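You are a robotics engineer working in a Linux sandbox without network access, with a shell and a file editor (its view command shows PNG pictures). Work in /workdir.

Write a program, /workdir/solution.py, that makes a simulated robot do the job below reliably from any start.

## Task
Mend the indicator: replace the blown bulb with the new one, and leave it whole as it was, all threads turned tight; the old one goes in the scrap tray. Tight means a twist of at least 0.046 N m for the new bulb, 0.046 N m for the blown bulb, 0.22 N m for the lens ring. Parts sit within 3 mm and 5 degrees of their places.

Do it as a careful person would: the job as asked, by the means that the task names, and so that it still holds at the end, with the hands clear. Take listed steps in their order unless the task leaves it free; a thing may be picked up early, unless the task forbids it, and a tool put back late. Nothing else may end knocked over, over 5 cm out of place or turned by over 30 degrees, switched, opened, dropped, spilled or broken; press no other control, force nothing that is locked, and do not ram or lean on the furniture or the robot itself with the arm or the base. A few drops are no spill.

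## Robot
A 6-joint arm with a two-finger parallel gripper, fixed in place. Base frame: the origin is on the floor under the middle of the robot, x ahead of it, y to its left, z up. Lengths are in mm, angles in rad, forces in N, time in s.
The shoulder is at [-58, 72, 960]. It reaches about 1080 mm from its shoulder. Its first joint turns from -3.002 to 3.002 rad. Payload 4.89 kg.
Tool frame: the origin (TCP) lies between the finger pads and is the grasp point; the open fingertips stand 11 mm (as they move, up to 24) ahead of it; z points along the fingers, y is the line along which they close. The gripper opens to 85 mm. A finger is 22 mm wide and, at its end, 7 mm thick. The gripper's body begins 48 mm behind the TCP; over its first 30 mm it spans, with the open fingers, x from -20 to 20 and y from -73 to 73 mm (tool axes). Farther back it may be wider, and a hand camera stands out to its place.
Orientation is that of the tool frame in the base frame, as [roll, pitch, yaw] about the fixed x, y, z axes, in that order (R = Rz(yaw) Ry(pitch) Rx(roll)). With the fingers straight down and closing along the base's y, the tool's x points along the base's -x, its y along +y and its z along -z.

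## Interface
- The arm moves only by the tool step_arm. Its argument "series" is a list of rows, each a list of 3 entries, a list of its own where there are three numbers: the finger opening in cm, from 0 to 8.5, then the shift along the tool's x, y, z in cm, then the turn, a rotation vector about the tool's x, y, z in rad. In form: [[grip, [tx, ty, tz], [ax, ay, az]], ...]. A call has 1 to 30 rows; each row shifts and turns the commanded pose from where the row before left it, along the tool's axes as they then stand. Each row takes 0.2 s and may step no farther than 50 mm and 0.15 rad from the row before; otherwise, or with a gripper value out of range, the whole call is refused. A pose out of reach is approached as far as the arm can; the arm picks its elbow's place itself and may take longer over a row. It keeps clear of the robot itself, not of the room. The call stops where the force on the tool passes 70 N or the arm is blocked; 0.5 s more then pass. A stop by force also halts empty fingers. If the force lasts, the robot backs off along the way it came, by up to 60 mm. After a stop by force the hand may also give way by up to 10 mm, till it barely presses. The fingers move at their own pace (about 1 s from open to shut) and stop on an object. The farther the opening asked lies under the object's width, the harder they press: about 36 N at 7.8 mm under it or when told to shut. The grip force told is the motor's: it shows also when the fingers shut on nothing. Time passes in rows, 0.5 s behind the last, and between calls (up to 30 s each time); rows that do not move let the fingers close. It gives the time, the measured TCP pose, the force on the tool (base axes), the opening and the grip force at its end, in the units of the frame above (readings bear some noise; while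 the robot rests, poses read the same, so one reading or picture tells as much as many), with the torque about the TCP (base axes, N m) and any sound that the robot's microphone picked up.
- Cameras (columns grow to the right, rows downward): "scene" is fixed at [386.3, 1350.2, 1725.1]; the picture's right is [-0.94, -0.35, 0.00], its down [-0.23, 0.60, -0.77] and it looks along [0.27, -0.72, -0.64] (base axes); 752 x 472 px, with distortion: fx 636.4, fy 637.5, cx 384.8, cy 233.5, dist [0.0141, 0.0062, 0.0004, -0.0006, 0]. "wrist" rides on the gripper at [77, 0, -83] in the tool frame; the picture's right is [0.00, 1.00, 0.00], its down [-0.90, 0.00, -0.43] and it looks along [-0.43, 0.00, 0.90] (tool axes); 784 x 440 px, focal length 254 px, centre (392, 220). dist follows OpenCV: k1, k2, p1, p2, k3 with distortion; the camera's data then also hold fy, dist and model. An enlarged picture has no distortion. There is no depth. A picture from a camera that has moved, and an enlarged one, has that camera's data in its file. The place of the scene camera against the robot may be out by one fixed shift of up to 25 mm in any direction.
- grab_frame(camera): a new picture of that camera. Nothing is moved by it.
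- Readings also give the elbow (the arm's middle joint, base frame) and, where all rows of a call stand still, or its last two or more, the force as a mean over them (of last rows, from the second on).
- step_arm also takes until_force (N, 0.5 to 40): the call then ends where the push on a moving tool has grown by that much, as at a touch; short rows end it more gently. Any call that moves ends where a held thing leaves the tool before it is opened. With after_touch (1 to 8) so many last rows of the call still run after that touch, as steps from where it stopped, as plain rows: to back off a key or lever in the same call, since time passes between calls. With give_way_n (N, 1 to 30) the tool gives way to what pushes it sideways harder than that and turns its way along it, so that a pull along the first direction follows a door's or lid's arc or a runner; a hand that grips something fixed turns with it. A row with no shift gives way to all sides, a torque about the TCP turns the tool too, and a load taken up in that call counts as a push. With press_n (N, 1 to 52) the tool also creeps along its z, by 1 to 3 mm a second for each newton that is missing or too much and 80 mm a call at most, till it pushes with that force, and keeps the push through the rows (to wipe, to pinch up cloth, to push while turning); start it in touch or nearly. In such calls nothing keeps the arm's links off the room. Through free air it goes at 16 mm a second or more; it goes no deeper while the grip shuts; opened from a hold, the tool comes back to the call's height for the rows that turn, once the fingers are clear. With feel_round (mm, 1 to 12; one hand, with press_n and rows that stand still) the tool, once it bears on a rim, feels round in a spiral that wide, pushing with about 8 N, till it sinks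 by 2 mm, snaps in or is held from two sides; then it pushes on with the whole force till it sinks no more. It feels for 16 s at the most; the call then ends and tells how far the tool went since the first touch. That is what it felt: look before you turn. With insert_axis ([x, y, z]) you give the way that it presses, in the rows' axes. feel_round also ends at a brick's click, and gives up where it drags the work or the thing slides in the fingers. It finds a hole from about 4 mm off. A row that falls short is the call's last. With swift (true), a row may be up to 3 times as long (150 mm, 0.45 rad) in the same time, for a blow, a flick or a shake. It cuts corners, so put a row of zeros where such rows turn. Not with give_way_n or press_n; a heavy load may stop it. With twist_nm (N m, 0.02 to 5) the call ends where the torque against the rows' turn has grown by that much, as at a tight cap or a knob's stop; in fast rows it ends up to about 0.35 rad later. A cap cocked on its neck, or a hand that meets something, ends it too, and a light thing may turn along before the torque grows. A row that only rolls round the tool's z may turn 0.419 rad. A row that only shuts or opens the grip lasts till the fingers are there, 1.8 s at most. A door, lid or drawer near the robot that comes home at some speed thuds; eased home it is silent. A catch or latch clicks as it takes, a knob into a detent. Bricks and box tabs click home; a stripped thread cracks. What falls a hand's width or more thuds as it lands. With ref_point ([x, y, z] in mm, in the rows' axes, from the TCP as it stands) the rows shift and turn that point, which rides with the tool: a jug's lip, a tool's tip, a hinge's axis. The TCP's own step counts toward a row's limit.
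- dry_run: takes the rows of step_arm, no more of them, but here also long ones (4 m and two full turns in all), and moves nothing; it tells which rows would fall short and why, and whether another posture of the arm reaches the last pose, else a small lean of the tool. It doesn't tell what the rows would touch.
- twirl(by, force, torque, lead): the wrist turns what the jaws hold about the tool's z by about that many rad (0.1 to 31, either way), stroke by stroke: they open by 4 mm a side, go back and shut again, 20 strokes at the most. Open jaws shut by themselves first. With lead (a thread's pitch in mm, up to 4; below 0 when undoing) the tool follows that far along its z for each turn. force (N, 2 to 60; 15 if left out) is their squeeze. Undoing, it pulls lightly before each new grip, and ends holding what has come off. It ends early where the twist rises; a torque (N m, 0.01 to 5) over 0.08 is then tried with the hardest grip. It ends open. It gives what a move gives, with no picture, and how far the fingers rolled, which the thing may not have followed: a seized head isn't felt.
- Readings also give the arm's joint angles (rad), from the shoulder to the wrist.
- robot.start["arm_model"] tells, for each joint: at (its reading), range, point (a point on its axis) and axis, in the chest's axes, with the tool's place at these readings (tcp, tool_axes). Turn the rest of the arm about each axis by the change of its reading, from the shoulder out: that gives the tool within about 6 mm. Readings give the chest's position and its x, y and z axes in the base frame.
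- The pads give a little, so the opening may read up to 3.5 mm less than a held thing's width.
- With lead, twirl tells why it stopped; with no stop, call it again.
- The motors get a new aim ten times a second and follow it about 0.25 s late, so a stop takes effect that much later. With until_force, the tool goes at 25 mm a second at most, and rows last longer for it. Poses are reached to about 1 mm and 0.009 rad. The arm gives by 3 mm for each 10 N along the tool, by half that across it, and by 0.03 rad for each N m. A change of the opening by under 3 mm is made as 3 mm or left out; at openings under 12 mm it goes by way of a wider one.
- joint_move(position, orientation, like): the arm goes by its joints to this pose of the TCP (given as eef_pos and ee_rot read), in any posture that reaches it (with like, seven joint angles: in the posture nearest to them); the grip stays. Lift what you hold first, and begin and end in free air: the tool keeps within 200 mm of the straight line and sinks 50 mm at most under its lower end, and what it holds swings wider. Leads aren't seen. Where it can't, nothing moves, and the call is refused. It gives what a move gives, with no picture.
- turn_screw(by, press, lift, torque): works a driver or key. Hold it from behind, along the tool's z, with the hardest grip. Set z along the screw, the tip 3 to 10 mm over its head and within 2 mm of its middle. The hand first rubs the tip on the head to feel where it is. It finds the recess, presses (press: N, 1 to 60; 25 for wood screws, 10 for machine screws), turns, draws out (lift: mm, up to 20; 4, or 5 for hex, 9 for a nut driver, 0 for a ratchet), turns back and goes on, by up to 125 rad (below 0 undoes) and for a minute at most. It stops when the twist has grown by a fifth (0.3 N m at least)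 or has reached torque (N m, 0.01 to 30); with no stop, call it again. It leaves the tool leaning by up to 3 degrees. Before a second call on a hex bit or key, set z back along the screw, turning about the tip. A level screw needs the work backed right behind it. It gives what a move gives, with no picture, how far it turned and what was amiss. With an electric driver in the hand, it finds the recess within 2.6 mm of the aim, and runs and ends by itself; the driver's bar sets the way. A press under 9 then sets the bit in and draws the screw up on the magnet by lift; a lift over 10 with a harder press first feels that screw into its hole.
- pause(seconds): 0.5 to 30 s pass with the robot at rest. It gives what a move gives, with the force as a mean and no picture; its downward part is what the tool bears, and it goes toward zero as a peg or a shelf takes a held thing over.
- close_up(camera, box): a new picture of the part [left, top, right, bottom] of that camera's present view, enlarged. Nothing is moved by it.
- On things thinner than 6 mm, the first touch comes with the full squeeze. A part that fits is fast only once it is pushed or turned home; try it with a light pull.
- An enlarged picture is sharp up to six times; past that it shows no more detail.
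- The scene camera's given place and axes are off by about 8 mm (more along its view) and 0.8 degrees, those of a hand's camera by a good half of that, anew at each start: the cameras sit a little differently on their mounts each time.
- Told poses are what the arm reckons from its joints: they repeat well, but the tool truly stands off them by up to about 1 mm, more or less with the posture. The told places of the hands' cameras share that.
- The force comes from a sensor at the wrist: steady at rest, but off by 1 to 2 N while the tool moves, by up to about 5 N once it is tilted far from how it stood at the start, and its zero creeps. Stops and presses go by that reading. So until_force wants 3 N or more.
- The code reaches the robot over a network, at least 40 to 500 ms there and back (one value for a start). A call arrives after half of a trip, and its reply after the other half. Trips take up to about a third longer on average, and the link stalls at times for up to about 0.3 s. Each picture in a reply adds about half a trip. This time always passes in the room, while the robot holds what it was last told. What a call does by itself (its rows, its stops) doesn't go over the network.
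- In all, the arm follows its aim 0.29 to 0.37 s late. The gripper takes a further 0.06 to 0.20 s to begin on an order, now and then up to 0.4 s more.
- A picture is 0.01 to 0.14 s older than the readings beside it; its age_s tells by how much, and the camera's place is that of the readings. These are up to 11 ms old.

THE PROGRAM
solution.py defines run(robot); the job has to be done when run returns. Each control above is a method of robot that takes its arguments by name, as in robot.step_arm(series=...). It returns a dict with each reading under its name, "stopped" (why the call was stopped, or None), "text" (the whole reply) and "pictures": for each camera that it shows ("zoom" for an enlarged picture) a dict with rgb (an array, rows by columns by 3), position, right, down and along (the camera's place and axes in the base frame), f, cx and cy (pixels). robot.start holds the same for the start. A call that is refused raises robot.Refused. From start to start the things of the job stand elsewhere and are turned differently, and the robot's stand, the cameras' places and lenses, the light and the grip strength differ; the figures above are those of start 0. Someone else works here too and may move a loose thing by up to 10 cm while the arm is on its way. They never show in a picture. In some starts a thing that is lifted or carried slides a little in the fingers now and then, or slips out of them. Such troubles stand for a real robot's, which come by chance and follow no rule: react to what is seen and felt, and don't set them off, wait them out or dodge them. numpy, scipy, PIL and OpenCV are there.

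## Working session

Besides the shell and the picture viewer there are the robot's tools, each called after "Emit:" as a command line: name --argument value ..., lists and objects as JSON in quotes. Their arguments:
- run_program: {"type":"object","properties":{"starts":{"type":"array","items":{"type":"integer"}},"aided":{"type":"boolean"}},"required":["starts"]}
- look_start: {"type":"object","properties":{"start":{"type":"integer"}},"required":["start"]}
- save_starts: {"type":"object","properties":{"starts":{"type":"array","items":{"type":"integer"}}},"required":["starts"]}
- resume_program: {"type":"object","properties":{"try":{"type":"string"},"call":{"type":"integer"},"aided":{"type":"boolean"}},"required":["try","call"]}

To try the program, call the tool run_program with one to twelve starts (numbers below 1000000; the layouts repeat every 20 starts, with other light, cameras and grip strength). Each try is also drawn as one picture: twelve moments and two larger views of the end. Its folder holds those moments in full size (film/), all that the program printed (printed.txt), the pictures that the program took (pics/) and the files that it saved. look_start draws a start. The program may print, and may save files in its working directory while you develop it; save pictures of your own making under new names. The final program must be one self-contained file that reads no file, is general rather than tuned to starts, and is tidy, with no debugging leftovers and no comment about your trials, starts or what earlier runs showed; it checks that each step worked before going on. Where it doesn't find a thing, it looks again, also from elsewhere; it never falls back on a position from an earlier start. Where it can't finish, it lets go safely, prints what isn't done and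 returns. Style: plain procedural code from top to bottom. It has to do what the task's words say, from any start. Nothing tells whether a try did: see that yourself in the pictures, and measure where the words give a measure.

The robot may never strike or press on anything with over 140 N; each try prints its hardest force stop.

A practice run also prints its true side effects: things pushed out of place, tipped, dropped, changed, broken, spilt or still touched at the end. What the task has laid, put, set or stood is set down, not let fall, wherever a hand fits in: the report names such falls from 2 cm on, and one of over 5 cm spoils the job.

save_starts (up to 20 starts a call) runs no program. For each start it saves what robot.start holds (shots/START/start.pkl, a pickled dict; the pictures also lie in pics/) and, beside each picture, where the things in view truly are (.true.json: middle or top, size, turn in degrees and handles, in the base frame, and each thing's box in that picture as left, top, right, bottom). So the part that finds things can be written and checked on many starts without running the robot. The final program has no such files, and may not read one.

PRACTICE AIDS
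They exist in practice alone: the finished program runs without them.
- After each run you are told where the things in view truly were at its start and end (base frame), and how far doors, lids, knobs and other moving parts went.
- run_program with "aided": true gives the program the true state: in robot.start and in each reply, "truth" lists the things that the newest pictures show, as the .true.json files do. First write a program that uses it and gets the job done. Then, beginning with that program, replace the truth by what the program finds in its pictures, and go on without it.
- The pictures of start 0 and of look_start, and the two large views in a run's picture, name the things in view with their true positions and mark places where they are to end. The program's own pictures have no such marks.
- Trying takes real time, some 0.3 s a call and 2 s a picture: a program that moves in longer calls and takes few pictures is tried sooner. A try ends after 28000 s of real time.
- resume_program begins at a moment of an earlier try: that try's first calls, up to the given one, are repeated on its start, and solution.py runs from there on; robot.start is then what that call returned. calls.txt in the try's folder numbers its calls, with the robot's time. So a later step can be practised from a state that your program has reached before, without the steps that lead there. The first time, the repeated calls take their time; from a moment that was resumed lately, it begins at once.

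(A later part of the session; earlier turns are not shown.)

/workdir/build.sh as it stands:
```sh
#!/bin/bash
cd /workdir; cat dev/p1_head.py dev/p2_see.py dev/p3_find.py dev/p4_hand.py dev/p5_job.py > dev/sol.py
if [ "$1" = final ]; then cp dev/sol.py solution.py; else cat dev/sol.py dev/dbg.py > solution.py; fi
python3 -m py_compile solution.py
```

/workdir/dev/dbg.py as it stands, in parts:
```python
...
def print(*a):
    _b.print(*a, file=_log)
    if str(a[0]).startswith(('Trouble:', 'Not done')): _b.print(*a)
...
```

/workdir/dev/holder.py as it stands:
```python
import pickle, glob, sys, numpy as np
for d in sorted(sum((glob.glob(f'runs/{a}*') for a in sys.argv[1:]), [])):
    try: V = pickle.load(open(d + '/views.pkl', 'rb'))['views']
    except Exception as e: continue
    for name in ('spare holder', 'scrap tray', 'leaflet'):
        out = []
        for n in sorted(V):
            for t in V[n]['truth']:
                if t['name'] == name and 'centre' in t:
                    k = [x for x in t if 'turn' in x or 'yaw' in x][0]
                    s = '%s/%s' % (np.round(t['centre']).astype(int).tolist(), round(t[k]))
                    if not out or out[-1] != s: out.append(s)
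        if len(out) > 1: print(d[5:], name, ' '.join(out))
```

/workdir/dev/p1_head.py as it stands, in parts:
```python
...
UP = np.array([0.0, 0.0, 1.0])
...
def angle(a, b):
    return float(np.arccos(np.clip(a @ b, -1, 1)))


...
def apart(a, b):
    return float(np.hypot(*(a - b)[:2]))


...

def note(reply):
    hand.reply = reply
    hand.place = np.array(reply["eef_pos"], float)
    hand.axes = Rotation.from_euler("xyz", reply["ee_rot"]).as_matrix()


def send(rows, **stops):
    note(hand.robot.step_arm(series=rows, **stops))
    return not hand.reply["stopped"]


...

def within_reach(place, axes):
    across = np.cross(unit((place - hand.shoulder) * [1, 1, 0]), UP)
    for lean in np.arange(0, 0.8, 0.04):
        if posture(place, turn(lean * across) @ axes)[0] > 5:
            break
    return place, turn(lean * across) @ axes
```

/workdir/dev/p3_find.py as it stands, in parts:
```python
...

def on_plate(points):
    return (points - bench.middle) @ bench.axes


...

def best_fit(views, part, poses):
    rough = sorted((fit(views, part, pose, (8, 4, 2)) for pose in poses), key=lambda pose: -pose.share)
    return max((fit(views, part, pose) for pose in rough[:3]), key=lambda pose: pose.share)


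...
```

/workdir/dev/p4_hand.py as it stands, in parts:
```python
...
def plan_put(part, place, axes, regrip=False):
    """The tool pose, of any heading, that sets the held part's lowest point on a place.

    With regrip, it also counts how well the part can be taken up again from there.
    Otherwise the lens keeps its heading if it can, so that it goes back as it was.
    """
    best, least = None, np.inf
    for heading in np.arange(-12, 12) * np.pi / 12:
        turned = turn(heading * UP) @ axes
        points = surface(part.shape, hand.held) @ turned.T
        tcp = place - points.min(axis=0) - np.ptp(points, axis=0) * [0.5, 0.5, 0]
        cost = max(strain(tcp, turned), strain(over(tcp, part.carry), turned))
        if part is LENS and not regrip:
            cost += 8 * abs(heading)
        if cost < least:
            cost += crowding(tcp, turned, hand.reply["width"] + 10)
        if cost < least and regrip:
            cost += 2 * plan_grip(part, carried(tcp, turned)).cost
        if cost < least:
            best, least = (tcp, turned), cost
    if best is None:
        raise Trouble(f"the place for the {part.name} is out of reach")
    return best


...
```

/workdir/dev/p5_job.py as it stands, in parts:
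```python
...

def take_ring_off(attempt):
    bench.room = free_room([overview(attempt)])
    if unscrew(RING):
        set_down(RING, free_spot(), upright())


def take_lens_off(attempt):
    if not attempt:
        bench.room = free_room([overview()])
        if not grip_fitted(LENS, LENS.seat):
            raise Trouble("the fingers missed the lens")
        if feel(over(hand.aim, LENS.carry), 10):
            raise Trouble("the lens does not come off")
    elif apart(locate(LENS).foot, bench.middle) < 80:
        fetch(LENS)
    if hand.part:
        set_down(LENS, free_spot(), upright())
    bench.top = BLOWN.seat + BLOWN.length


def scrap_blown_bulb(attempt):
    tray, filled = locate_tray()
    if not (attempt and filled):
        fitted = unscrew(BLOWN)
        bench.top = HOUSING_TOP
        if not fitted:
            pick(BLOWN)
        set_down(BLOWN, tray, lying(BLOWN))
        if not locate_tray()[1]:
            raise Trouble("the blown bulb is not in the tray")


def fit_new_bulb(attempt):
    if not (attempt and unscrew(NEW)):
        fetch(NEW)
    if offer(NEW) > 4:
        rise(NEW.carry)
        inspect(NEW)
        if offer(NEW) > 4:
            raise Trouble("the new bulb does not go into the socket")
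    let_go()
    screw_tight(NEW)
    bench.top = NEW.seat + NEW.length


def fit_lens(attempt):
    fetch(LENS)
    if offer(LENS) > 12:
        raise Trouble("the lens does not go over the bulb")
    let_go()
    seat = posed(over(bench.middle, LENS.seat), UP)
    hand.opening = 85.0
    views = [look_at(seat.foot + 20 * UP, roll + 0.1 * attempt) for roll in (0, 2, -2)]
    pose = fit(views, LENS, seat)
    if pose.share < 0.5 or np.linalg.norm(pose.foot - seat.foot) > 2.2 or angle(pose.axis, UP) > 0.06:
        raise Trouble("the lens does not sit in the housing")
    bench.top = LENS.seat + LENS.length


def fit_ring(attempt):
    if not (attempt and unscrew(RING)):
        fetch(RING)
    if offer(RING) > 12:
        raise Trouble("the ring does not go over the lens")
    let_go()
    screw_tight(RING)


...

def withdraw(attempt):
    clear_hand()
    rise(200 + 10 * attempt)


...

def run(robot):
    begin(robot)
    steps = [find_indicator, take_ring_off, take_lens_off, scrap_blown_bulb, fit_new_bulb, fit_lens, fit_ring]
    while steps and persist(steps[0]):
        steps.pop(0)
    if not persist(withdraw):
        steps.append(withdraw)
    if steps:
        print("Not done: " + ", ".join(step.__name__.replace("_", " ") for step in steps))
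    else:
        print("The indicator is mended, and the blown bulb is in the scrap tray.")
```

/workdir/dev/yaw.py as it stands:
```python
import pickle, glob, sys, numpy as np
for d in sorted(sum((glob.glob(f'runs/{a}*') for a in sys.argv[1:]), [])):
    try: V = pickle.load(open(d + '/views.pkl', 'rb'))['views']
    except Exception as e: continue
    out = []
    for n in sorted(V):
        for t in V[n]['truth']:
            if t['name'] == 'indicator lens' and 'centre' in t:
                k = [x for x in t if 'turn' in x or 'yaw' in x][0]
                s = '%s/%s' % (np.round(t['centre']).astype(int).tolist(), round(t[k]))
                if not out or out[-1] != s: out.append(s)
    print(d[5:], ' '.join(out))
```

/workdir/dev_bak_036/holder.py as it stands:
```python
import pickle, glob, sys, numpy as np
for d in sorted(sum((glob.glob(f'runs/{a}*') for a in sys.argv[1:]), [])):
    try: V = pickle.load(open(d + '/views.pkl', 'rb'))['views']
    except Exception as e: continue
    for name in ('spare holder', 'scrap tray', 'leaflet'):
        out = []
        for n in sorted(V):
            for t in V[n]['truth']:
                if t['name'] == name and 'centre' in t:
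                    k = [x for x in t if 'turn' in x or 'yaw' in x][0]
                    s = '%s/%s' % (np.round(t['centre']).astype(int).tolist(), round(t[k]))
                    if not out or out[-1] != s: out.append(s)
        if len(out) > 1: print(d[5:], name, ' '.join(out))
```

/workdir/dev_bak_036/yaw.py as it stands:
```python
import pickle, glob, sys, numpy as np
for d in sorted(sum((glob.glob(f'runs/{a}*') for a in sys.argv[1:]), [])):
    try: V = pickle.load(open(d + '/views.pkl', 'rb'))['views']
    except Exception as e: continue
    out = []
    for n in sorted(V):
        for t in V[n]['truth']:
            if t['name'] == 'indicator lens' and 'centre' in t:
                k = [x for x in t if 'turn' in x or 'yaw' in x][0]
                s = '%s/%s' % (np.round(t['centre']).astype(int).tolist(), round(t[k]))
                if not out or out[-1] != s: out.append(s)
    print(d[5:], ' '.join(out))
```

Emit:
run_program --starts '[160,169,177,170,175,165,166,176,172,163,173,178]' --aided true

```text
start 160: the program ran to its end; ended at 628 s after 242 calls; force stops 0; side effects: none; picture: runs/037_start160/film.png
truly, at the start (base frame, mm): indicator lens middle [700.0, 450.0, 802.0], turned -90.0 degrees; new bulb middle [746.0, 626.0, 751.0], turned 100.0 degrees; lens ring middle [700.0, 450.0, 787.0], turned -90.0 degrees; scrap tray top [720.0, 210.0, 744.0], turned -90.0 degrees; scrap tray middle [720.0, 210.0, 757.0], turned -90.0 degrees
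truly, at the end (base frame, mm): indicator lens middle [700.0, 450.0, 802.0], turned -90.0 degrees; lens ring middle [700.0, 450.0, 787.0], turned -135.0 degrees; blown bulb middle [723.0, 214.0, 754.0], turned -131.0 degrees; scrap tray top [720.0, 210.0, 744.0], turned -90.0 degrees; spare holder middle [706.0, 607.0, 754.0], turned -112.0 degrees; scrap tray middle [720.0, 210.0, 757.0], turned -90.0 degrees; leaflet middle [990.0, 514.0, 873.0], turned -103.0 degrees

start 169: the program ran to its end; ended at 582 s after 254 calls; force stops 0; side effects: none; picture: runs/037_start169/film.png
truly, at the start (base frame, mm): indicator lens middle [600.0, 350.0, 802.0], turned -90.0 degrees; new bulb middle [501.0, 419.0, 755.0], turned -114.0 degrees; lens ring middle [600.0, 350.0, 787.0], turned -90.0 degrees; scrap tray top [620.0, 110.0, 744.0], turned -90.0 degrees; scrap tray middle [620.0, 110.0, 757.0], turned -90.0 degrees; spare holder middle [501.0, 454.0, 754.0], turned -90.0 degrees; leaflet middle [869.0, 389.0, 873.0], turned -84.0 degrees
truly, at the end (base frame, mm): indicator lens middle [600.0, 350.0, 802.0], turned -77.0 degrees; lens ring middle [600.0, 350.0, 787.0], turned -109.0 degrees; blown bulb middle [621.0, 114.0, 754.0], turned -133.0 degrees; scrap tray top [620.0, 110.0, 744.0], turned -90.0 degrees; spare holder middle [501.0, 454.0, 754.0], turned -90.0 degrees; leaflet middle [869.0, 389.0, 873.0], turned -84.0 degrees; scrap tray middle [620.0, 110.0, 757.0], turned -90.0 degrees
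Trouble: the lens is no longer where it was seen

start 177: the program ran to its end; ended at 577 s after 238 calls; force stops 0; side effects: none; picture: runs/037_start177/film.png
truly, at the start (base frame, mm): indicator lens middle [650.0, 350.0, 802.0], turned -90.0 degrees; new bulb middle [721.0, 430.0, 751.0], turned 139.0 degrees; lens ring middle [650.0, 350.0, 787.0], turned -90.0 degrees; scrap tray top [670.0, 110.0, 744.0], turned -90.0 degrees; scrap tray middle [670.0, 110.0, 757.0], turned -90.0 degrees
truly, at the end (base frame, mm): indicator lens middle [650.0, 350.0, 802.0], turned -90.0 degrees; lens ring middle [650.0, 350.0, 787.0], turned -121.0 degrees; blown bulb middle [673.0, 112.0, 754.0], turned -132.0 degrees; scrap tray top [670.0, 110.0, 744.0], turned -90.0 degrees; spare holder middle [660.0, 540.0, 754.0], turned -90.0 degrees; leaflet middle [925.0, 393.0, 873.0], turned -92.0 degrees; scrap tray middle [670.0, 110.0, 757.0], turned -90.0 degrees

start 170: the program ran to its end; ended at 652 s after 247 calls; force stops 0; side effects: none; picture: runs/037_start170/film.png
truly, at the start (base frame, mm): indicator lens middle [750.0, 300.0, 802.0], turned -90.0 degrees; new bulb middle [683.0, 422.0, 751.0], turned 173.0 degrees; lens ring middle [750.0, 300.0, 787.0], turned -90.0 degrees; scrap tray top [770.0, 60.0, 744.0], turned -90.0 degrees; scrap tray middle [770.0, 60.0, 757.0], turned -90.0 degrees
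truly, at the end (base frame, mm): indicator lens middle [750.0, 300.0, 802.0], turned -90.0 degrees; lens ring middle [750.0, 300.0, 787.0], turned -119.0 degrees; blown bulb middle [771.0, 58.0, 754.0], turned 129.0 degrees; scrap tray top [770.0, 60.0, 744.0], turned -90.0 degrees; leaflet middle [980.0, 360.0, 873.0], turned -93.0 degrees; spare holder middle [760.0, 490.0, 754.0], turned -90.0 degrees; scrap tray middle [770.0, 60.0, 757.0], turned -90.0 degrees
Trouble: the lens does not sit in the housing

start 175: the program ran to its end; ended at 589 s after 242 calls; force stops 0; side effects: none; picture: runs/037_start175/film.png
truly, at the start (base frame, mm): indicator lens middle [700.0, 300.0, 802.0], turned -90.0 degrees; new bulb middle [656.0, 570.0, 751.0], turned -84.0 degrees; lens ring middle [700.0, 300.0, 787.0], turned -90.0 degrees; scrap tray top [720.0, 60.0, 744.0], turned -90.0 degrees; scrap tray middle [720.0, 60.0, 757.0], turned -90.0 degrees
truly, at the end (base frame, mm): indicator lens middle [700.0, 299.0, 802.0], turned -90.0 degrees; lens ring middle [700.0, 300.0, 787.0], turned -119.0 degrees; blown bulb middle [719.0, 64.0, 754.0], turned -140.0 degrees; scrap tray top [720.0, 60.0, 744.0], turned -90.0 degrees; spare holder middle [710.0, 490.0, 754.0], turned -90.0 degrees; leaflet middle [944.0, 416.0, 873.0], turned -99.0 degrees; scrap tray middle [720.0, 60.0, 757.0], turned -90.0 degrees

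start 165: the program ran to its end; ended at 588 s after 237 calls; force stops 0; side effects: none; picture: runs/037_start165/film.png
truly, at the start (base frame, mm): indicator lens middle [250.0, 750.0, 802.0], turned 0.0 degrees; new bulb middle [-16.0, 812.0, 751.0], turned -6.0 degrees; lens ring middle [250.0, 750.0, 787.0], turned 0.0 degrees; scrap tray top [490.0, 770.0, 744.0], turned 0.0 degrees
truly, at the end (base frame, mm): indicator lens middle [250.0, 750.0, 802.0], turned 15.0 degrees; lens ring middle [250.0, 750.0, 787.0], turned -91.0 degrees; blown bulb middle [493.0, 772.0, 755.0], turned -108.0 degrees; scrap tray top [490.0, 770.0, 744.0], turned 0.0 degrees; spare holder middle [60.0, 760.0, 754.0], turned 0.0 degrees; leaflet middle [192.0, 1010.0, 873.0], turned -3.0 degrees; scrap tray middle [490.0, 770.0, 757.0], turned 0.0 degrees

start 166: the program ran to its end; ended at 725 s after 274 calls; force stops 0; side effects: none; picture: runs/037_start166/film.png
truly, at the start (base frame, mm): indicator lens middle [750.0, 450.0, 802.0], turned -90.0 degrees; new bulb middle [836.0, 653.0, 751.0], turned 4.0 degrees; lens ring middle [750.0, 450.0, 787.0], turned -90.0 degrees; scrap tray top [770.0, 210.0, 744.0], turned -90.0 degrees
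truly, at the end (base frame, mm): indicator lens middle [749.0, 450.0, 802.0], turned -84.0 degrees; lens ring middle [750.0, 450.0, 787.0], turned -139.0 degrees; blown bulb middle [772.0, 213.0, 754.0], turned -129.0 degrees; scrap tray top [770.0, 210.0, 744.0], turned -90.0 degrees; spare holder middle [788.0, 645.0, 754.0], turned -54.0 degrees; scrap tray middle [770.0, 210.0, 757.0], turned -90.0 degrees; leaflet middle [1032.0, 528.0, 873.0], turned -85.0 degrees
Trouble: the ring does not go over the lens

start 176: the program ran to its end; ended at 567 s after 235 calls; force stops 0; side effects: none; picture: runs/037_start176/film.png
truly, at the start (base frame, mm): indicator lens middle [700.0, 450.0, 802.0], turned -90.0 degrees; new bulb middle [807.0, 628.0, 750.0], turned 159.0 degrees; lens ring middle [700.0, 450.0, 787.0], turned -90.0 degrees; scrap tray top [720.0, 210.0, 744.0], turned -90.0 degrees; scrap tray middle [720.0, 210.0, 757.0], turned -90.0 degrees
truly, at the end (base frame, mm): indicator lens middle [700.0, 450.0, 802.0], turned -90.0 degrees; lens ring middle [700.0, 450.0, 787.0], turned -119.0 degrees; blown bulb middle [721.0, 213.0, 754.0], turned -127.0 degrees; scrap tray top [720.0, 210.0, 744.0], turned -90.0 degrees; spare holder middle [709.0, 639.0, 754.0], turned -99.0 degrees; leaflet middle [955.0, 380.0, 873.0], turned -73.0 degrees; scrap tray middle [720.0, 210.0, 757.0], turned -90.0 degrees

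start 172: the program ran to its end; ended at 565 s after 240 calls; force stops 0; side effects: none; picture: runs/037_start172/film.png
truly, at the start (base frame, mm): indicator lens middle [650.0, 350.0, 802.0], turned -90.0 degrees; new bulb middle [579.0, 402.0, 756.0], turned -153.0 degrees; lens ring middle [650.0, 350.0, 787.0], turned -90.0 degrees; scrap tray top [670.0, 110.0, 744.0], turned -90.0 degrees
truly, at the end (base frame, mm): indicator lens middle [650.0, 350.0, 802.0], turned -90.0 degrees; lens ring middle [650.0, 350.0, 787.0], turned -123.0 degrees; blown bulb middle [672.0, 115.0, 754.0], turned -135.0 degrees; scrap tray top [670.0, 110.0, 744.0], turned -90.0 degrees; spare holder middle [660.0, 540.0, 754.0], turned -90.0 degrees; leaflet middle [893.0, 464.0, 873.0], turned -107.0 degrees; scrap tray middle [670.0, 110.0, 757.0], turned -90.0 degrees

start 163: the program ran to its end; ended at 633 s after 235 calls; force stops 0; side effects: none; picture: runs/037_start163/film.png
truly, at the start (base frame, mm): indicator lens middle [700.0, 300.0, 802.0], turned -90.0 degrees; new bulb middle [801.0, 410.0, 751.0], turned -152.0 degrees; lens ring middle [700.0, 300.0, 787.0], turned -90.0 degrees; scrap tray top [720.0, 60.0, 744.0], turned -90.0 degrees
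truly, at the end (base frame, mm): indicator lens middle [700.0, 300.0, 802.0], turned -89.0 degrees; lens ring middle [700.0, 300.0, 787.0], turned -121.0 degrees; blown bulb middle [722.0, 61.0, 754.0], turned -131.0 degrees; scrap tray top [720.0, 60.0, 744.0], turned -90.0 degrees; spare holder middle [710.0, 490.0, 754.0], turned -90.0 degrees; scrap tray middle [720.0, 60.0, 757.0], turned -90.0 degrees; leaflet middle [993.0, 295.0, 873.0], turned -85.0 degrees

start 173: the program ran to its end; ended at 536 s after 210 calls; force stops 0; side effects: none; picture: runs/037_start173/film.png
truly, at the start (base frame, mm): indicator lens middle [700.0, 350.0, 802.0], turned -90.0 degrees; new bulb middle [813.0, 430.0, 751.0], turned 57.0 degrees; lens ring middle [700.0, 350.0, 787.0], turned -90.0 degrees; scrap tray top [720.0, 110.0, 744.0], turned -90.0 degrees
truly, at the end (base frame, mm): indicator lens middle [700.0, 350.0, 802.0], turned -90.0 degrees; lens ring middle [700.0, 350.0, 787.0], turned -122.0 degrees; blown bulb middle [723.0, 113.0, 754.0], turned -134.0 degrees; scrap tray top [720.0, 110.0, 744.0], turned -90.0 degrees; spare holder middle [710.0, 540.0, 754.0], turned -90.0 degrees; scrap tray middle [720.0, 110.0, 757.0], turned -90.0 degrees; leaflet middle [1023.0, 418.0, 873.0], turned -93.0 degrees

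start 178: the program ran to its end; ended at 534 s after 211 calls; force stops 0; side effects: none; picture: runs/037_start178/film.png
truly, at the start (base frame, mm): indicator lens middle [800.0, 350.0, 802.0], turned -90.0 degrees; new bulb middle [803.0, 613.0, 751.0], turned 108.0 degrees; lens ring middle [800.0, 350.0, 787.0], turned -90.0 degrees; scrap tray top [820.0, 110.0, 744.0], turned -90.0 degrees
truly, at the end (base frame, mm): indicator lens middle [800.0, 350.0, 802.0], turned -90.0 degrees; lens ring middle [800.0, 350.0, 787.0], turned -120.0 degrees; blown bulb middle [820.0, 107.0, 754.0], turned 135.0 degrees; scrap tray top [820.0, 110.0, 744.0], turned -90.0 degrees; spare holder middle [810.0, 540.0, 754.0], turned -90.0 degrees; scrap tray middle [820.0, 110.0, 757.0], turned -90.0 degrees; leaflet middle [1101.0, 303.0, 873.0], turned -100.0 degrees
```

```bash
cd /workdir; python3 dev/sm.py 037; echo --- bystanders; python3 dev/holder.py 037; echo --- lens; python3 dev/yaw.py 037_start169 037_start165 037_start166 037_start170; sed -n '/> fit_lens/,/> fit_ring/p' runs/037_start170/log.txt | cut -c1-200 | head -40; sed -n '/> fit_ring/,$p' runs/037_start166/log.txt | cut -c1-200 | head -40
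```

```text
037_start160 R-1 L-0 B-0 i0.99 N-1 i0.99 N+15>1 [0.26t 0.32] L+0>0 seat0.90 R+0>0 [2.01t 0.54]
037_start163 R+0 L-0 B-0 i0.99 N+0 i0.98 N+1>1 [0.25t 0.26] L+4>-0 seat0.93 R+0>0 [2.01t 0.50]
037_start165 R+0 L+0 B-1 i0.95 N+0 i0.99 N+1>1 [0.25t 0.27] L+0>0 seat0.90 R+0>0 [2.01t 0.74]
037_start166 R+0 L-0 B-0 i0.98 N-1 i0.99 N+1>1 [0.25t 0.23] L+5>5 seat0.96 R+28>21 <<the ring does not go over the lens>> R+10 R+16>-6 [2.01t 0.46]
037_start169 R-2 L-0 B-2 i0.99 N+2 i0.96 N+1>1 [0.25t 0.21] <<the lens is no longer where it was seen>> L+0>0 seat0.93 R-3>-3 [2.01t 0.59]
037_start170 R+0 L+0 B-1 i0.99 N+14>1 [0.26t 0.27] L+0>0 seat0.91 <<the lens does not sit in the housing>> seat0.88 seat0.53 seat0.39 L+1>1 seat0.90 R-0>-0 [2.01t 0.36]
037_start172 R+0 L-0 B-1 i0.99 N+2 i0.99 N+1>1 [0.25t 0.33] L+0>0 seat0.91 R+1>1 [2.01t 0.54]
037_start173 R-0 L+0 B-0 i0.98 N+1>1 [0.25t 0.25] L+0>0 seat0.88 R+0>0 [2.01t 0.57]
037_start175 R+0 L-0 B-1 i0.97 N-0 i0.98 N+1>1 [0.25t 0.29] L+0>0 seat0.91 R+0>0 [2.01t 0.46]
037_start176 R-1 L+0 B-0 i0.99 N-0 i0.99 N+1>1 [0.25t 0.32] L+0>0 seat0.95 R+1>1 [2.00t 0.37]
037_start177 R+0 L-0 B-0 i0.99 N+0 i0.99 N+1>1 [0.25t 0.25] L+0>0 seat0.90 R+0>0 [2.01t 0.49]
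037_start178 R+0 L+0 B-1 i0.96 N+1>1 [0.26t 0.37] L-0>-0 seat0.92 R+0>0 [2.01t 0.38]
--- bystanders
--- lens
037_start165 [250, 750, 802]/0 [360, 640, 760]/0 [250, 750, 802]/15
037_start166 [750, 450, 802]/-90 [670, 321, 760]/-90 [750, 449, 802]/-87 [749, 450, 802]/-85
037_start169 [600, 350, 802]/-90 [521, 219, 760]/-85 [431, 250, 760]/-76 [600, 350, 802]/-77
037_start170 [750, 300, 802]/-90 [670, 169, 760]/-90 [750, 300, 802]/-90
> fit_lens 0
  locate lens -> P([670.4 168.7 739.7] [0. 0. 1.]) #136 @[668.2 171.6 861.9] t352 w85.2 F[-0.1  0.3  0.4] T-0.01
     truth lens err [ 0.4 -0.3  0.2] tilt 0.0 vs 0
  plan_grip G([670.4 168.7 773.1], z[ 0.  0. -1.]x[-1.  0.  0.], 43, 0.02)
  check #139 q0.99
  close_on lens -> True #142 @[670.4 168.7 772.9] t368 w42.8 F[-0.1 -0.2  0.7] T-0.02
  lower lens [750.2 299.3 814.7] -> 0.13 #148 @[750.6 299.5 814.8] t386 w42.8 F[-0.3 -0.2  1.3] T-0.02
  offer lens -> 0.13 #148 @[750.6 299.5 814.8] t386 w42.8 F[-0.3 -0.2  1.3] T-0.02
  let_go #148 @[750.6 299.5 814.8] t386 w42.8 F[-0.3 -0.2  1.3] T-0.02
   seated? P([749.9 299.2 780.4] [0.052 0.041 0.998] q0.91) [-0.2 -0.1 -1. ]
  !! fit_lens the lens does not sit in the housing #157 @[750.4 299.2 901. ] t406 w85.2 F[-0.4 -0.3  0.7] T0.01
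Trouble: the lens does not sit in the housing
> clear_hand
  let_go #157 @[750.4 299.2 901. ] t406 w85.2 F[-0.4 -0.3  0.7] T0.01
clear_hand -> None #158 @[750.4 299.2 901. ] t407 w85.2 F[-0.3 -0.1  0.7] T0.00
> fit_lens 1
   seated? P([750.6 299.8 781.9] [-0.012  0.002  1.   ] q0.88) [0.  0.1 0.1]
   seated? P([755.8 298.3 813.5] [-0.316  0.064 -0.947] q0.53) [ 2.5 -2.2  7.9]
   seated? P([741.6 282.8 806.6] [ 0.52   0.802 -0.294] q0.39) [-0.3 -0.   1.3]
  locate lens -> P([750.4 299.8 781.9] [0. 0. 1.]) #167 @[762.4 301.2 861.6] t429 w85.2 F[-0.4 -0.5  0.3] T-0.02
     truth lens err [ 0.4 -0.2  0.4] tilt 0.0 vs 0
  plan_grip G([750.4 299.8 815.3], z[ 0.  0. -1.]x[-1.  0.  0.], 43, 5.15)
  check #170 q0.89
  close_on lens -> True #173 @[750.3 299.8 815.4] t446 w42.8 F[0.  0.3 1.4] T-0.02
  lower lens [750.1 299.3 815. ] -> 0.53 #179 @[750.  299.2 815.5] t463 w42.8 F[-0.2 -0.4  1.8] T0.00
  offer lens -> 0.53 #179 @[750.  299.2 815.5] t463 w42.8 F[-0.2 -0.4  1.8] T0.00
  let_go #179 @[750.  299.2 815.5] t463 w42.8 F[-0.2 -0.4  1.8] T0.00
   seated? P([750.2 298.8 780.8] [0.031 0.032 0.999] q0.90) [ 0.1 -0.5 -0.6]
fit_lens -> None #188 @[750.1 299.  901.4] t482 w85.2 F[0.1 0.1 0.8] T0.00
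> fit_ring 0
> fit_ring 0
  locate lens ring -> P([620.  450.5 739.9] [0. 0. 1.]) #186 @[619.5 450.  855.9] t472 w85.2 F[ 0.4  0.1 -0.5] T-0.01
     truth lens ring err [ 0.   0.5 -0.1] tilt 0.0 vs 0
  plan_grip G([620.  450.5 761. ], z[ 0.  0. -1.]x[-0.87 -0.5  -0.  ], 60, 0.02)
  check #189 q0.99
  close_on lens ring -> True #192 @[619.9 450.4 761.1] t488 w59.2 F[1.1 0.1 0. ] T0.00
  lower lens ring [749.9 450.1 803.9] -> 27.78 #197 @[750.3 450.  831.7] t501 w59.2 F[1.  0.  0.1] T0.01
  * stopped in row 3: it sank and bears again, or is held from two sides; the commanded pose is now the measured o [] #198 @[751.1 449.9 825.7] t505 w59.6 F[ 0.9 -0.1  0.1] T-0.01
  * stopped in row 3: it sank and bears again, or is held from two sides; the commanded pose is now the measured o [] #199 @[749.8 449.  825.4] t510 w59.2 F[ 1.6  0.4 -0.1] T-0.01
  offer lens ring -> 21.48 #199 @[749.8 449.  825.4] t510 w59.2 F[ 1.6  0.4 -0.1] T-0.01
  !! fit_ring the ring does not go over the lens #199 @[749.8 449.  825.4] t510 w59.2 F[ 1.6  0.4 -0.1] T-0.01
Trouble: the ring does not go over the lens
> clear_hand
  is_fast -> False #200 @[749.7 448.7 832.2] t513 w59.2 F[ 0.6 -0.3 -0.8] T-0.02
  lower lens ring [619.9 450.1 761.1] -> 10.05 #203 @[619.9 449.5 771.2] t522 w59.6 F[ 0.7  0.3 -0.4] T0.00
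  let_go #203 @[619.9 449.5 771.2] t522 w59.6 F[ 0.7  0.3 -0.4] T0.00
clear_hand -> None #205 @[619.9 449.4 855.9] t526 w69.6 F[ 0.9  0.2 -1.1] T-0.02
> fit_ring 1
  > unscrew lens ring
    let_go #210 @[750.4 450.2 799.7] t540 w52.0 F[ 0.4 -0.2 -0.5] T0.01
    close_on lens ring -> False #212 @[750.3 450.2 854.8] t544 w62.0 F[ 0.6  0.  -0.4] T-0.01
  unscrew -> False #212 @[750.3 450.2 854.8] t544 w62.0 F[ 0.6  0.  -0.4] T-0.01
  locate lens ring -> P([617.9 448.8 739.7] [0. 0. 1.]) #221 @[618.5 448.5 855.6] t566 w84.8 F[ 1.2 -0.2  0. ] T-0.01
     truth lens ring err [-0.1 -0.2 -0.3] tilt 0.0 vs 0
  plan_grip G([617.9 448.8 760.8], z[ 0.  0. -1.]x[-0.87 -0.5  -0.  ], 60, 0.02)
  check #224 q0.99
  close_on lens ring -> True #227 @[618.2 448.8 760.8] t582 w59.2 F[ 0.5 -0.3  0.5] T-0.01
  lower lens ring [750.3 450.1 803.8] -> 15.50 #233 @[750.3 450.2 819.3] t598 w59.2 F[0.4 0.  1.6] T0.00
  * stopped in row 3: it sank and bears again, or is held from two sides; the commanded pose is now the measured o [] #234 @[750.4 450.  798.2] t608 w59.2 F[ 0.9 -0.6  1.4] T-0.01
  offer lens ring -> -5.60 #234 @[750.4 450.  798.2] t608 w59.2 F[ 0.9 -0.6  1.4] T-0.01
  let_go #234 @[750.4 450.  798.2] t608 w59.2 F[ 0.9 -0.6  1.4] T-0.01
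  > screw_tight lens ring
    close_on lens ring -> True #240 @[750.  449.9 804. ] t625 w59.2 F[ 1.1 -0.2  0.2] T-0.02
    stroke 0.78
    close_on lens ring -> True #250 @[749.6 450.  802.4] t659 w59.6 F[ 0.6 -0.2 -0.2] T-0.02
    stroke 0.78
    close_on lens ring -> True #260 @[749.8 450.  800.2] t693 w59.6 F[ 0.1 -0.6  0.7] T0.00
    * stopped in row 8: the torque grew by the amount asked; the commanded pose is now the measured one [] #263 @[750.  449.9 798.7] t704 w59.2 F[ 0.2 -1.2  2. ] T-0.13
    stroke 0.45
    is_fast -> True #265 @[749.9 449.9 798.6] t708 w59.2 F[0.9 0.1 0.1] T-0.04
```

```bash
cd /workdir && python3 - <<'EOF'
import re, glob, numpy as np
rows=[]
for f in sorted(glob.glob('runs/0[23]*/log.txt')):
    L=open(f).read().split('\n')
    for i,l in enumerate(L):
        m=re.match(r'\s*seated\? P\(\[(.*?)\] \[(.*?)\] q(\S+)\) \[(.*?)\]', l)
        if m and 'let_go' in L[i-1] and 'offer lens ->' in L[i-2]:
            a=np.array(m[2].split(),float); e=np.array(m[4].split(),float)
            c=e+20*(a-[0,0,1]); top=e+30*(a-[0,0,1])
            rows.append((f[5:17], float(m[3]), np.hypot(*a[:2]), np.linalg.norm(e), np.hypot(*c[:2]), c[2], np.hypot(*top[:2])))
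A=np.array([r[1:] for r in rows]); print(len(A))
np.set_printoptions(precision=3, suppress=True)
print('q tilt foot centre_xy centre_z top_xy'); print(np.percentile(A,[0,5,50,90,95,99,100],axis=0))
for r in sorted(rows,key=lambda r:-r[2])[:8]: print(r[0], np.array(r[1:]))
EOF
```

```text
115
q tilt foot centre_xy centre_z top_xy
[[ 0.86   0.005  0.245  0.04  -1.52   0.058]
 [ 0.88   0.01   0.361  0.153 -1.12   0.21 ]
 [ 0.92   0.025  0.787  0.534 -0.6    0.708]
 [ 0.946  0.043  1.23   0.796 -0.2    1.12 ]
 [ 0.96   0.049  1.361  0.859 -0.014  1.28 ]
 [ 0.969  0.059  1.495  1.1    0.1    1.517]
 [ 0.97   0.066  1.712  1.107  0.5    1.768]]
037_start170 [ 0.91   0.066  1.025  1.106 -1.04   1.768]
024_start157 [0.89  0.059 0.52  0.854 0.06  1.418]
025_start157 [ 0.89   0.059  0.86   0.681 -0.74   1.271]
036_start296 [ 0.91   0.054  0.64   1.061 -0.12   1.533]
023_start132 [ 0.92   0.053  1.319  0.868 -1.12   1.303]
032_start224 [ 0.93   0.052  0.539  0.672 -0.42   1.188]
031_start224 [ 0.93   0.048  0.721  0.651 -0.42   1.073]
033_start251 [ 0.9    0.046  0.539  0.806 -0.52   1.262]
```

```bash
cd /workdir && python3 - <<'EOF'
def sub(p, old, new, n=1):
    s=open(p).read(); assert s.count(old)==n, (p, old, s.count(old)); open(p,'w').write(s.replace(old,new))
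P1,P2,P3,P4,P5=['dev/'+n for n in ('p1_head.py','p2_see.py','p3_find.py','p4_hand.py','p5_job.py')]
sub(P4,'cost += 8 * abs(heading)','cost += 30 * abs(heading)')
sub(P5,'''    if pose.share < 0.5 or np.linalg.norm(pose.foot - seat.foot) > 2.2 or angle(pose.axis, UP) > 0.06:
''','''    aside, high = apart(pose.foot, seat.foot), pose.foot[2] - seat.foot[2]
    if pose.share < 0.5 or aside > 2.2 or high > 1.2 or angle(pose.axis, UP) > np.radians(5):
''')
docs = {
 (P1,'def note(reply):'): 'Keeps the readings of a reply.',
 (P1,'def send(rows, **stops):'): 'Runs rows on the arm. Tells whether nothing stopped them.',
 (P1,'def within_reach(place, axes):'): 'The tool pose, leaning outward by as much as the reach requires.',
 (P3,'def best_fit(views, part, poses):'): 'The best fit that any of some first guesses leads to.',
 (P3,'def on_plate(points):'): "Points in the frame of the indicator's plate.",
 (P5,'def take_ring_off(attempt):'): 'Unscrews the ring and lays it aside.',
 (P5,'def take_lens_off(attempt):'): 'Lifts the lens off and stands it aside.',
 (P5,'def scrap_blown_bulb(attempt):'): 'Unscrews the blown bulb, lays it in the tray and looks whether it is there.',
 (P5,'def fit_new_bulb(attempt):'): 'Sets the new bulb into the socket and turns it tight.',
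 (P5,'def fit_lens(attempt):'): 'Sets the lens on the housing and looks whether it is home.',
 (P5,'def fit_ring(attempt):'): 'Sets the ring over the lens and turns it tight.',
 (P5,'def withdraw(attempt):'): 'Takes the empty hand well clear of the work.',
 (P5,'def run(robot):'): 'Does the steps in their order, as far as they work, and says how the job stands.',
}
for (p, head), text in docs.items(): sub(p, head + '\n', head + '\n    """' + text + '"""\n')
EOF
./build.sh final; awk 'length > 120 {print FILENAME": "FNR": "length}' solution.py; wc -l solution.py; grep -n "#" solution.py | grep -v "^.*# -----" | cut -c1-140; grep -n "print\|open(\|truth\|import" solution.py; sed -n '/^def free_room/,/^def spot_tray/p' solution.py; md5sum solution.py
```

```text
1062 solution.py
16:# The arm and the hand. Boxes are (x, y, z) ranges in the tool frame.
18:ROLL_LIMIT = 2.85  # of the last joint, either way
19:STROKE = 2.45  # how far the wrist rolls, either way, to turn a thread
20:MOST_TILT = 0.87  # of the tool against a part that is to be stood up
21:CLEAR = 115  # the height of the TCP at which empty fingers pass over everything
27:# The indicator, in the frame of its plate: x points away from the label, z is over the bench.
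34:# The parts.
35:#   shape        its (height, radius) profile
36:#   outline      its convex pieces, each with the shade in which it stands out
37:#   waist, width how far from its foot it is gripped, and how wide it is there
38:#   squeeze      the opening that holds it
39:#   slope        how its axis rises when it lies on its side
40:#   seat, entry  the height of its foot when it is home, and when it rests on its thread
41:#   carry        the height of the TCP that takes it over the indicator
42:#   twist        what it is tightened to, well over what is asked
185:        # The robot takes shifts in tenths of a millimetre; each row makes up for the rounding before it.
928:        # A ring that stands on its edge mirrors the mat and can't be made out.
946:# Each is told how often it has gone wrong before, and then first checks how things stand.
6:from types import SimpleNamespace
8:import cv2
9:import numpy as np
10:from scipy.optimize import least_squares
11:from scipy.spatial.transform import Rotation
1047:            print(f"Trouble: {trouble}")
1060:        print("Not done: " + ", ".join(step.__name__.replace("_", " ") for step in steps))
1062:        print("The indicator is mended, and the blown bulb is in the scrap tray.")
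def free_room(views):
    """A function that tells how far points stand, sideways, from the things on the bench.

    Room is free where some view shows the mat behind it. Behind the indicator, all else that is
    wide counts as the card, which is tall and leans back.
    """
    grid = square(bench.middle, 480, 2)
    back, side, _ = np.moveaxis(on_plate(grid), -1, 0)
    plate = (np.abs(back) < 55) & (np.abs(side) < 65)
    fixed = np.select([np.hypot(back, side) < 30, (np.abs(back) < 31) & (np.abs(side) < 47)], [bench.top, 25], 17)
    taken, layers = np.ones(plate.shape, bool), []
    for height in range(0, 92, 4):
        if height < 46:
            for view in views:
                taken &= ~(sample(view, "mat", project(view, grid + height * UP)) > 0.2)
        else:
            taken = cv2.morphologyEx(np.uint8(taken & (back > 100)), cv2.MORPH_OPEN, np.ones((11, 11))) > 0
        free = ~np.where(plate, fixed > height, taken)
        layers.append(2 * cv2.distanceTransform(free.astype(np.uint8), cv2.DIST_L2, 5))
    layers = np.array(layers)

    def room(points):
        receding = 0.4 * np.maximum(points[..., 2:] - bench.z - 90, 0) * bench.axes[:, 0]
        cells = np.round((points - receding - grid[0, 0] - 3 * UP) / [2, 2, 4]).astype(int)[..., ::-1]
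        return layers[tuple(np.moveaxis(np.clip(cells, 0, np.array(layers.shape) - 1), -1, 0))]

    return room


def free_spot(radius=70):
    """The nearest place on the robot's side of the indicator that has bare mat all round."""
    places = square(bench.middle, 300, 10).reshape(-1, 3)
    places = places[(on_plate(places)[:, 0] < -60) & np.array([330 < apart(p, hand.shoulder) < 850 for p in places])]
    return places[(5 * np.minimum(bench.room(places), radius) - np.linalg.norm(places - bench.middle, axis=1)).argmax()]


def spot(part, view, middle, half):
    """Places around a middle that look like the ring, the lens or a bulb's cap; the nearest first."""
    if part is RING:
        place, match = find_round(view, "bare", over(middle, RING.length), half, (22, 29, 36), 1.5)
        return [place] if match > 0.55 else []
    found = blobs(view, is_orange(view), 22, 700, 4000) if part is LENS else blobs(view, is_brass(view), 10, 40, 420)
    places = [place for place, _, _ in found if apart(place, middle) < half]
    return sorted(places, key=lambda place: apart(place, middle))


def candidates(part, wide):
    """The places in an overview that are worth a close look, each with its distance from the card.

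    What is drawn on the card does not count, and what lies in the scrap tray comes last.
    """
    room = free_room([wide])
    places = sorted(spot(part, wide, bench.middle, 420), key=lambda place: around(wide, "red", place, 35) > 0.3)
    found = [(place, room(over(place, 90))) for place in places if around(wide, "mat", place, 100) > 0.4]
    return [(place, gap) for place, gap in found if gap > 0][:4]


def guesses(part, place):
    """The ways in which a part can rest with its spotted feature at a place."""
    if part is RING:
        return [posed(place - RING.length * UP, UP), posed(place, -UP)]
    mark = 20 if part is LENS else 8
    axes = [UP, -UP, *unit(circle(12) + part.slope * UP)]
    return [posed(place - mark * axis, axis) for axis in axes]


def best_fit(views, part, poses):
    """The best fit that any of some first guesses leads to."""
    rough = sorted((fit(views, part, pose, (8, 4, 2)) for pose in poses), key=lambda pose: -pose.share)
    return max((fit(views, part, pose) for pose in rough[:3]), key=lambda pose: pose.share)


def locate(part):
    """Finds a loose part, and notes the free room on the bench."""
    hand.opening = 85.0
    for attempt in range(4):
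        wide = overview(attempt)
        for place, gap in candidates(part, wide):
            views = [look_at(place, roll + 0.2 * attempt, lean=0.4 if gap < 50 else 0) for roll in (0, 2, -2)]
            rays = [(view.place, seen) for view in views for seen in spot(part, view, place, 60)[:1]]
            if len(rays) < 2:
                continue
            on_bench = np.mean([seen for _, seen in rays], axis=0)
            pose = best_fit(views, part, guesses(part, on_bench) + guesses(part, crossing(rays)))
            if pose.share > 0.55:
                if angle(pose.axis, UP) < 0.03:
                    pose = posed(pose.foot + part.waist * (pose.axis - UP), UP)
                for view in views:
                    outline = project(view, surface([(s, r + 1.5) for s, r in part.shape], pose))
                    cv2.fillConvexPoly(view.shade["mat"], cv2.convexHull(outline.astype(np.int32)), 1.0)
                bench.room = free_room(views + [wide])
                return pose
    raise Trouble(f"the {part.name} was not found")


def spot_tray(view):
08c0d7e44b51bb41e2ab7c2358f4ffa6  solution.py
```

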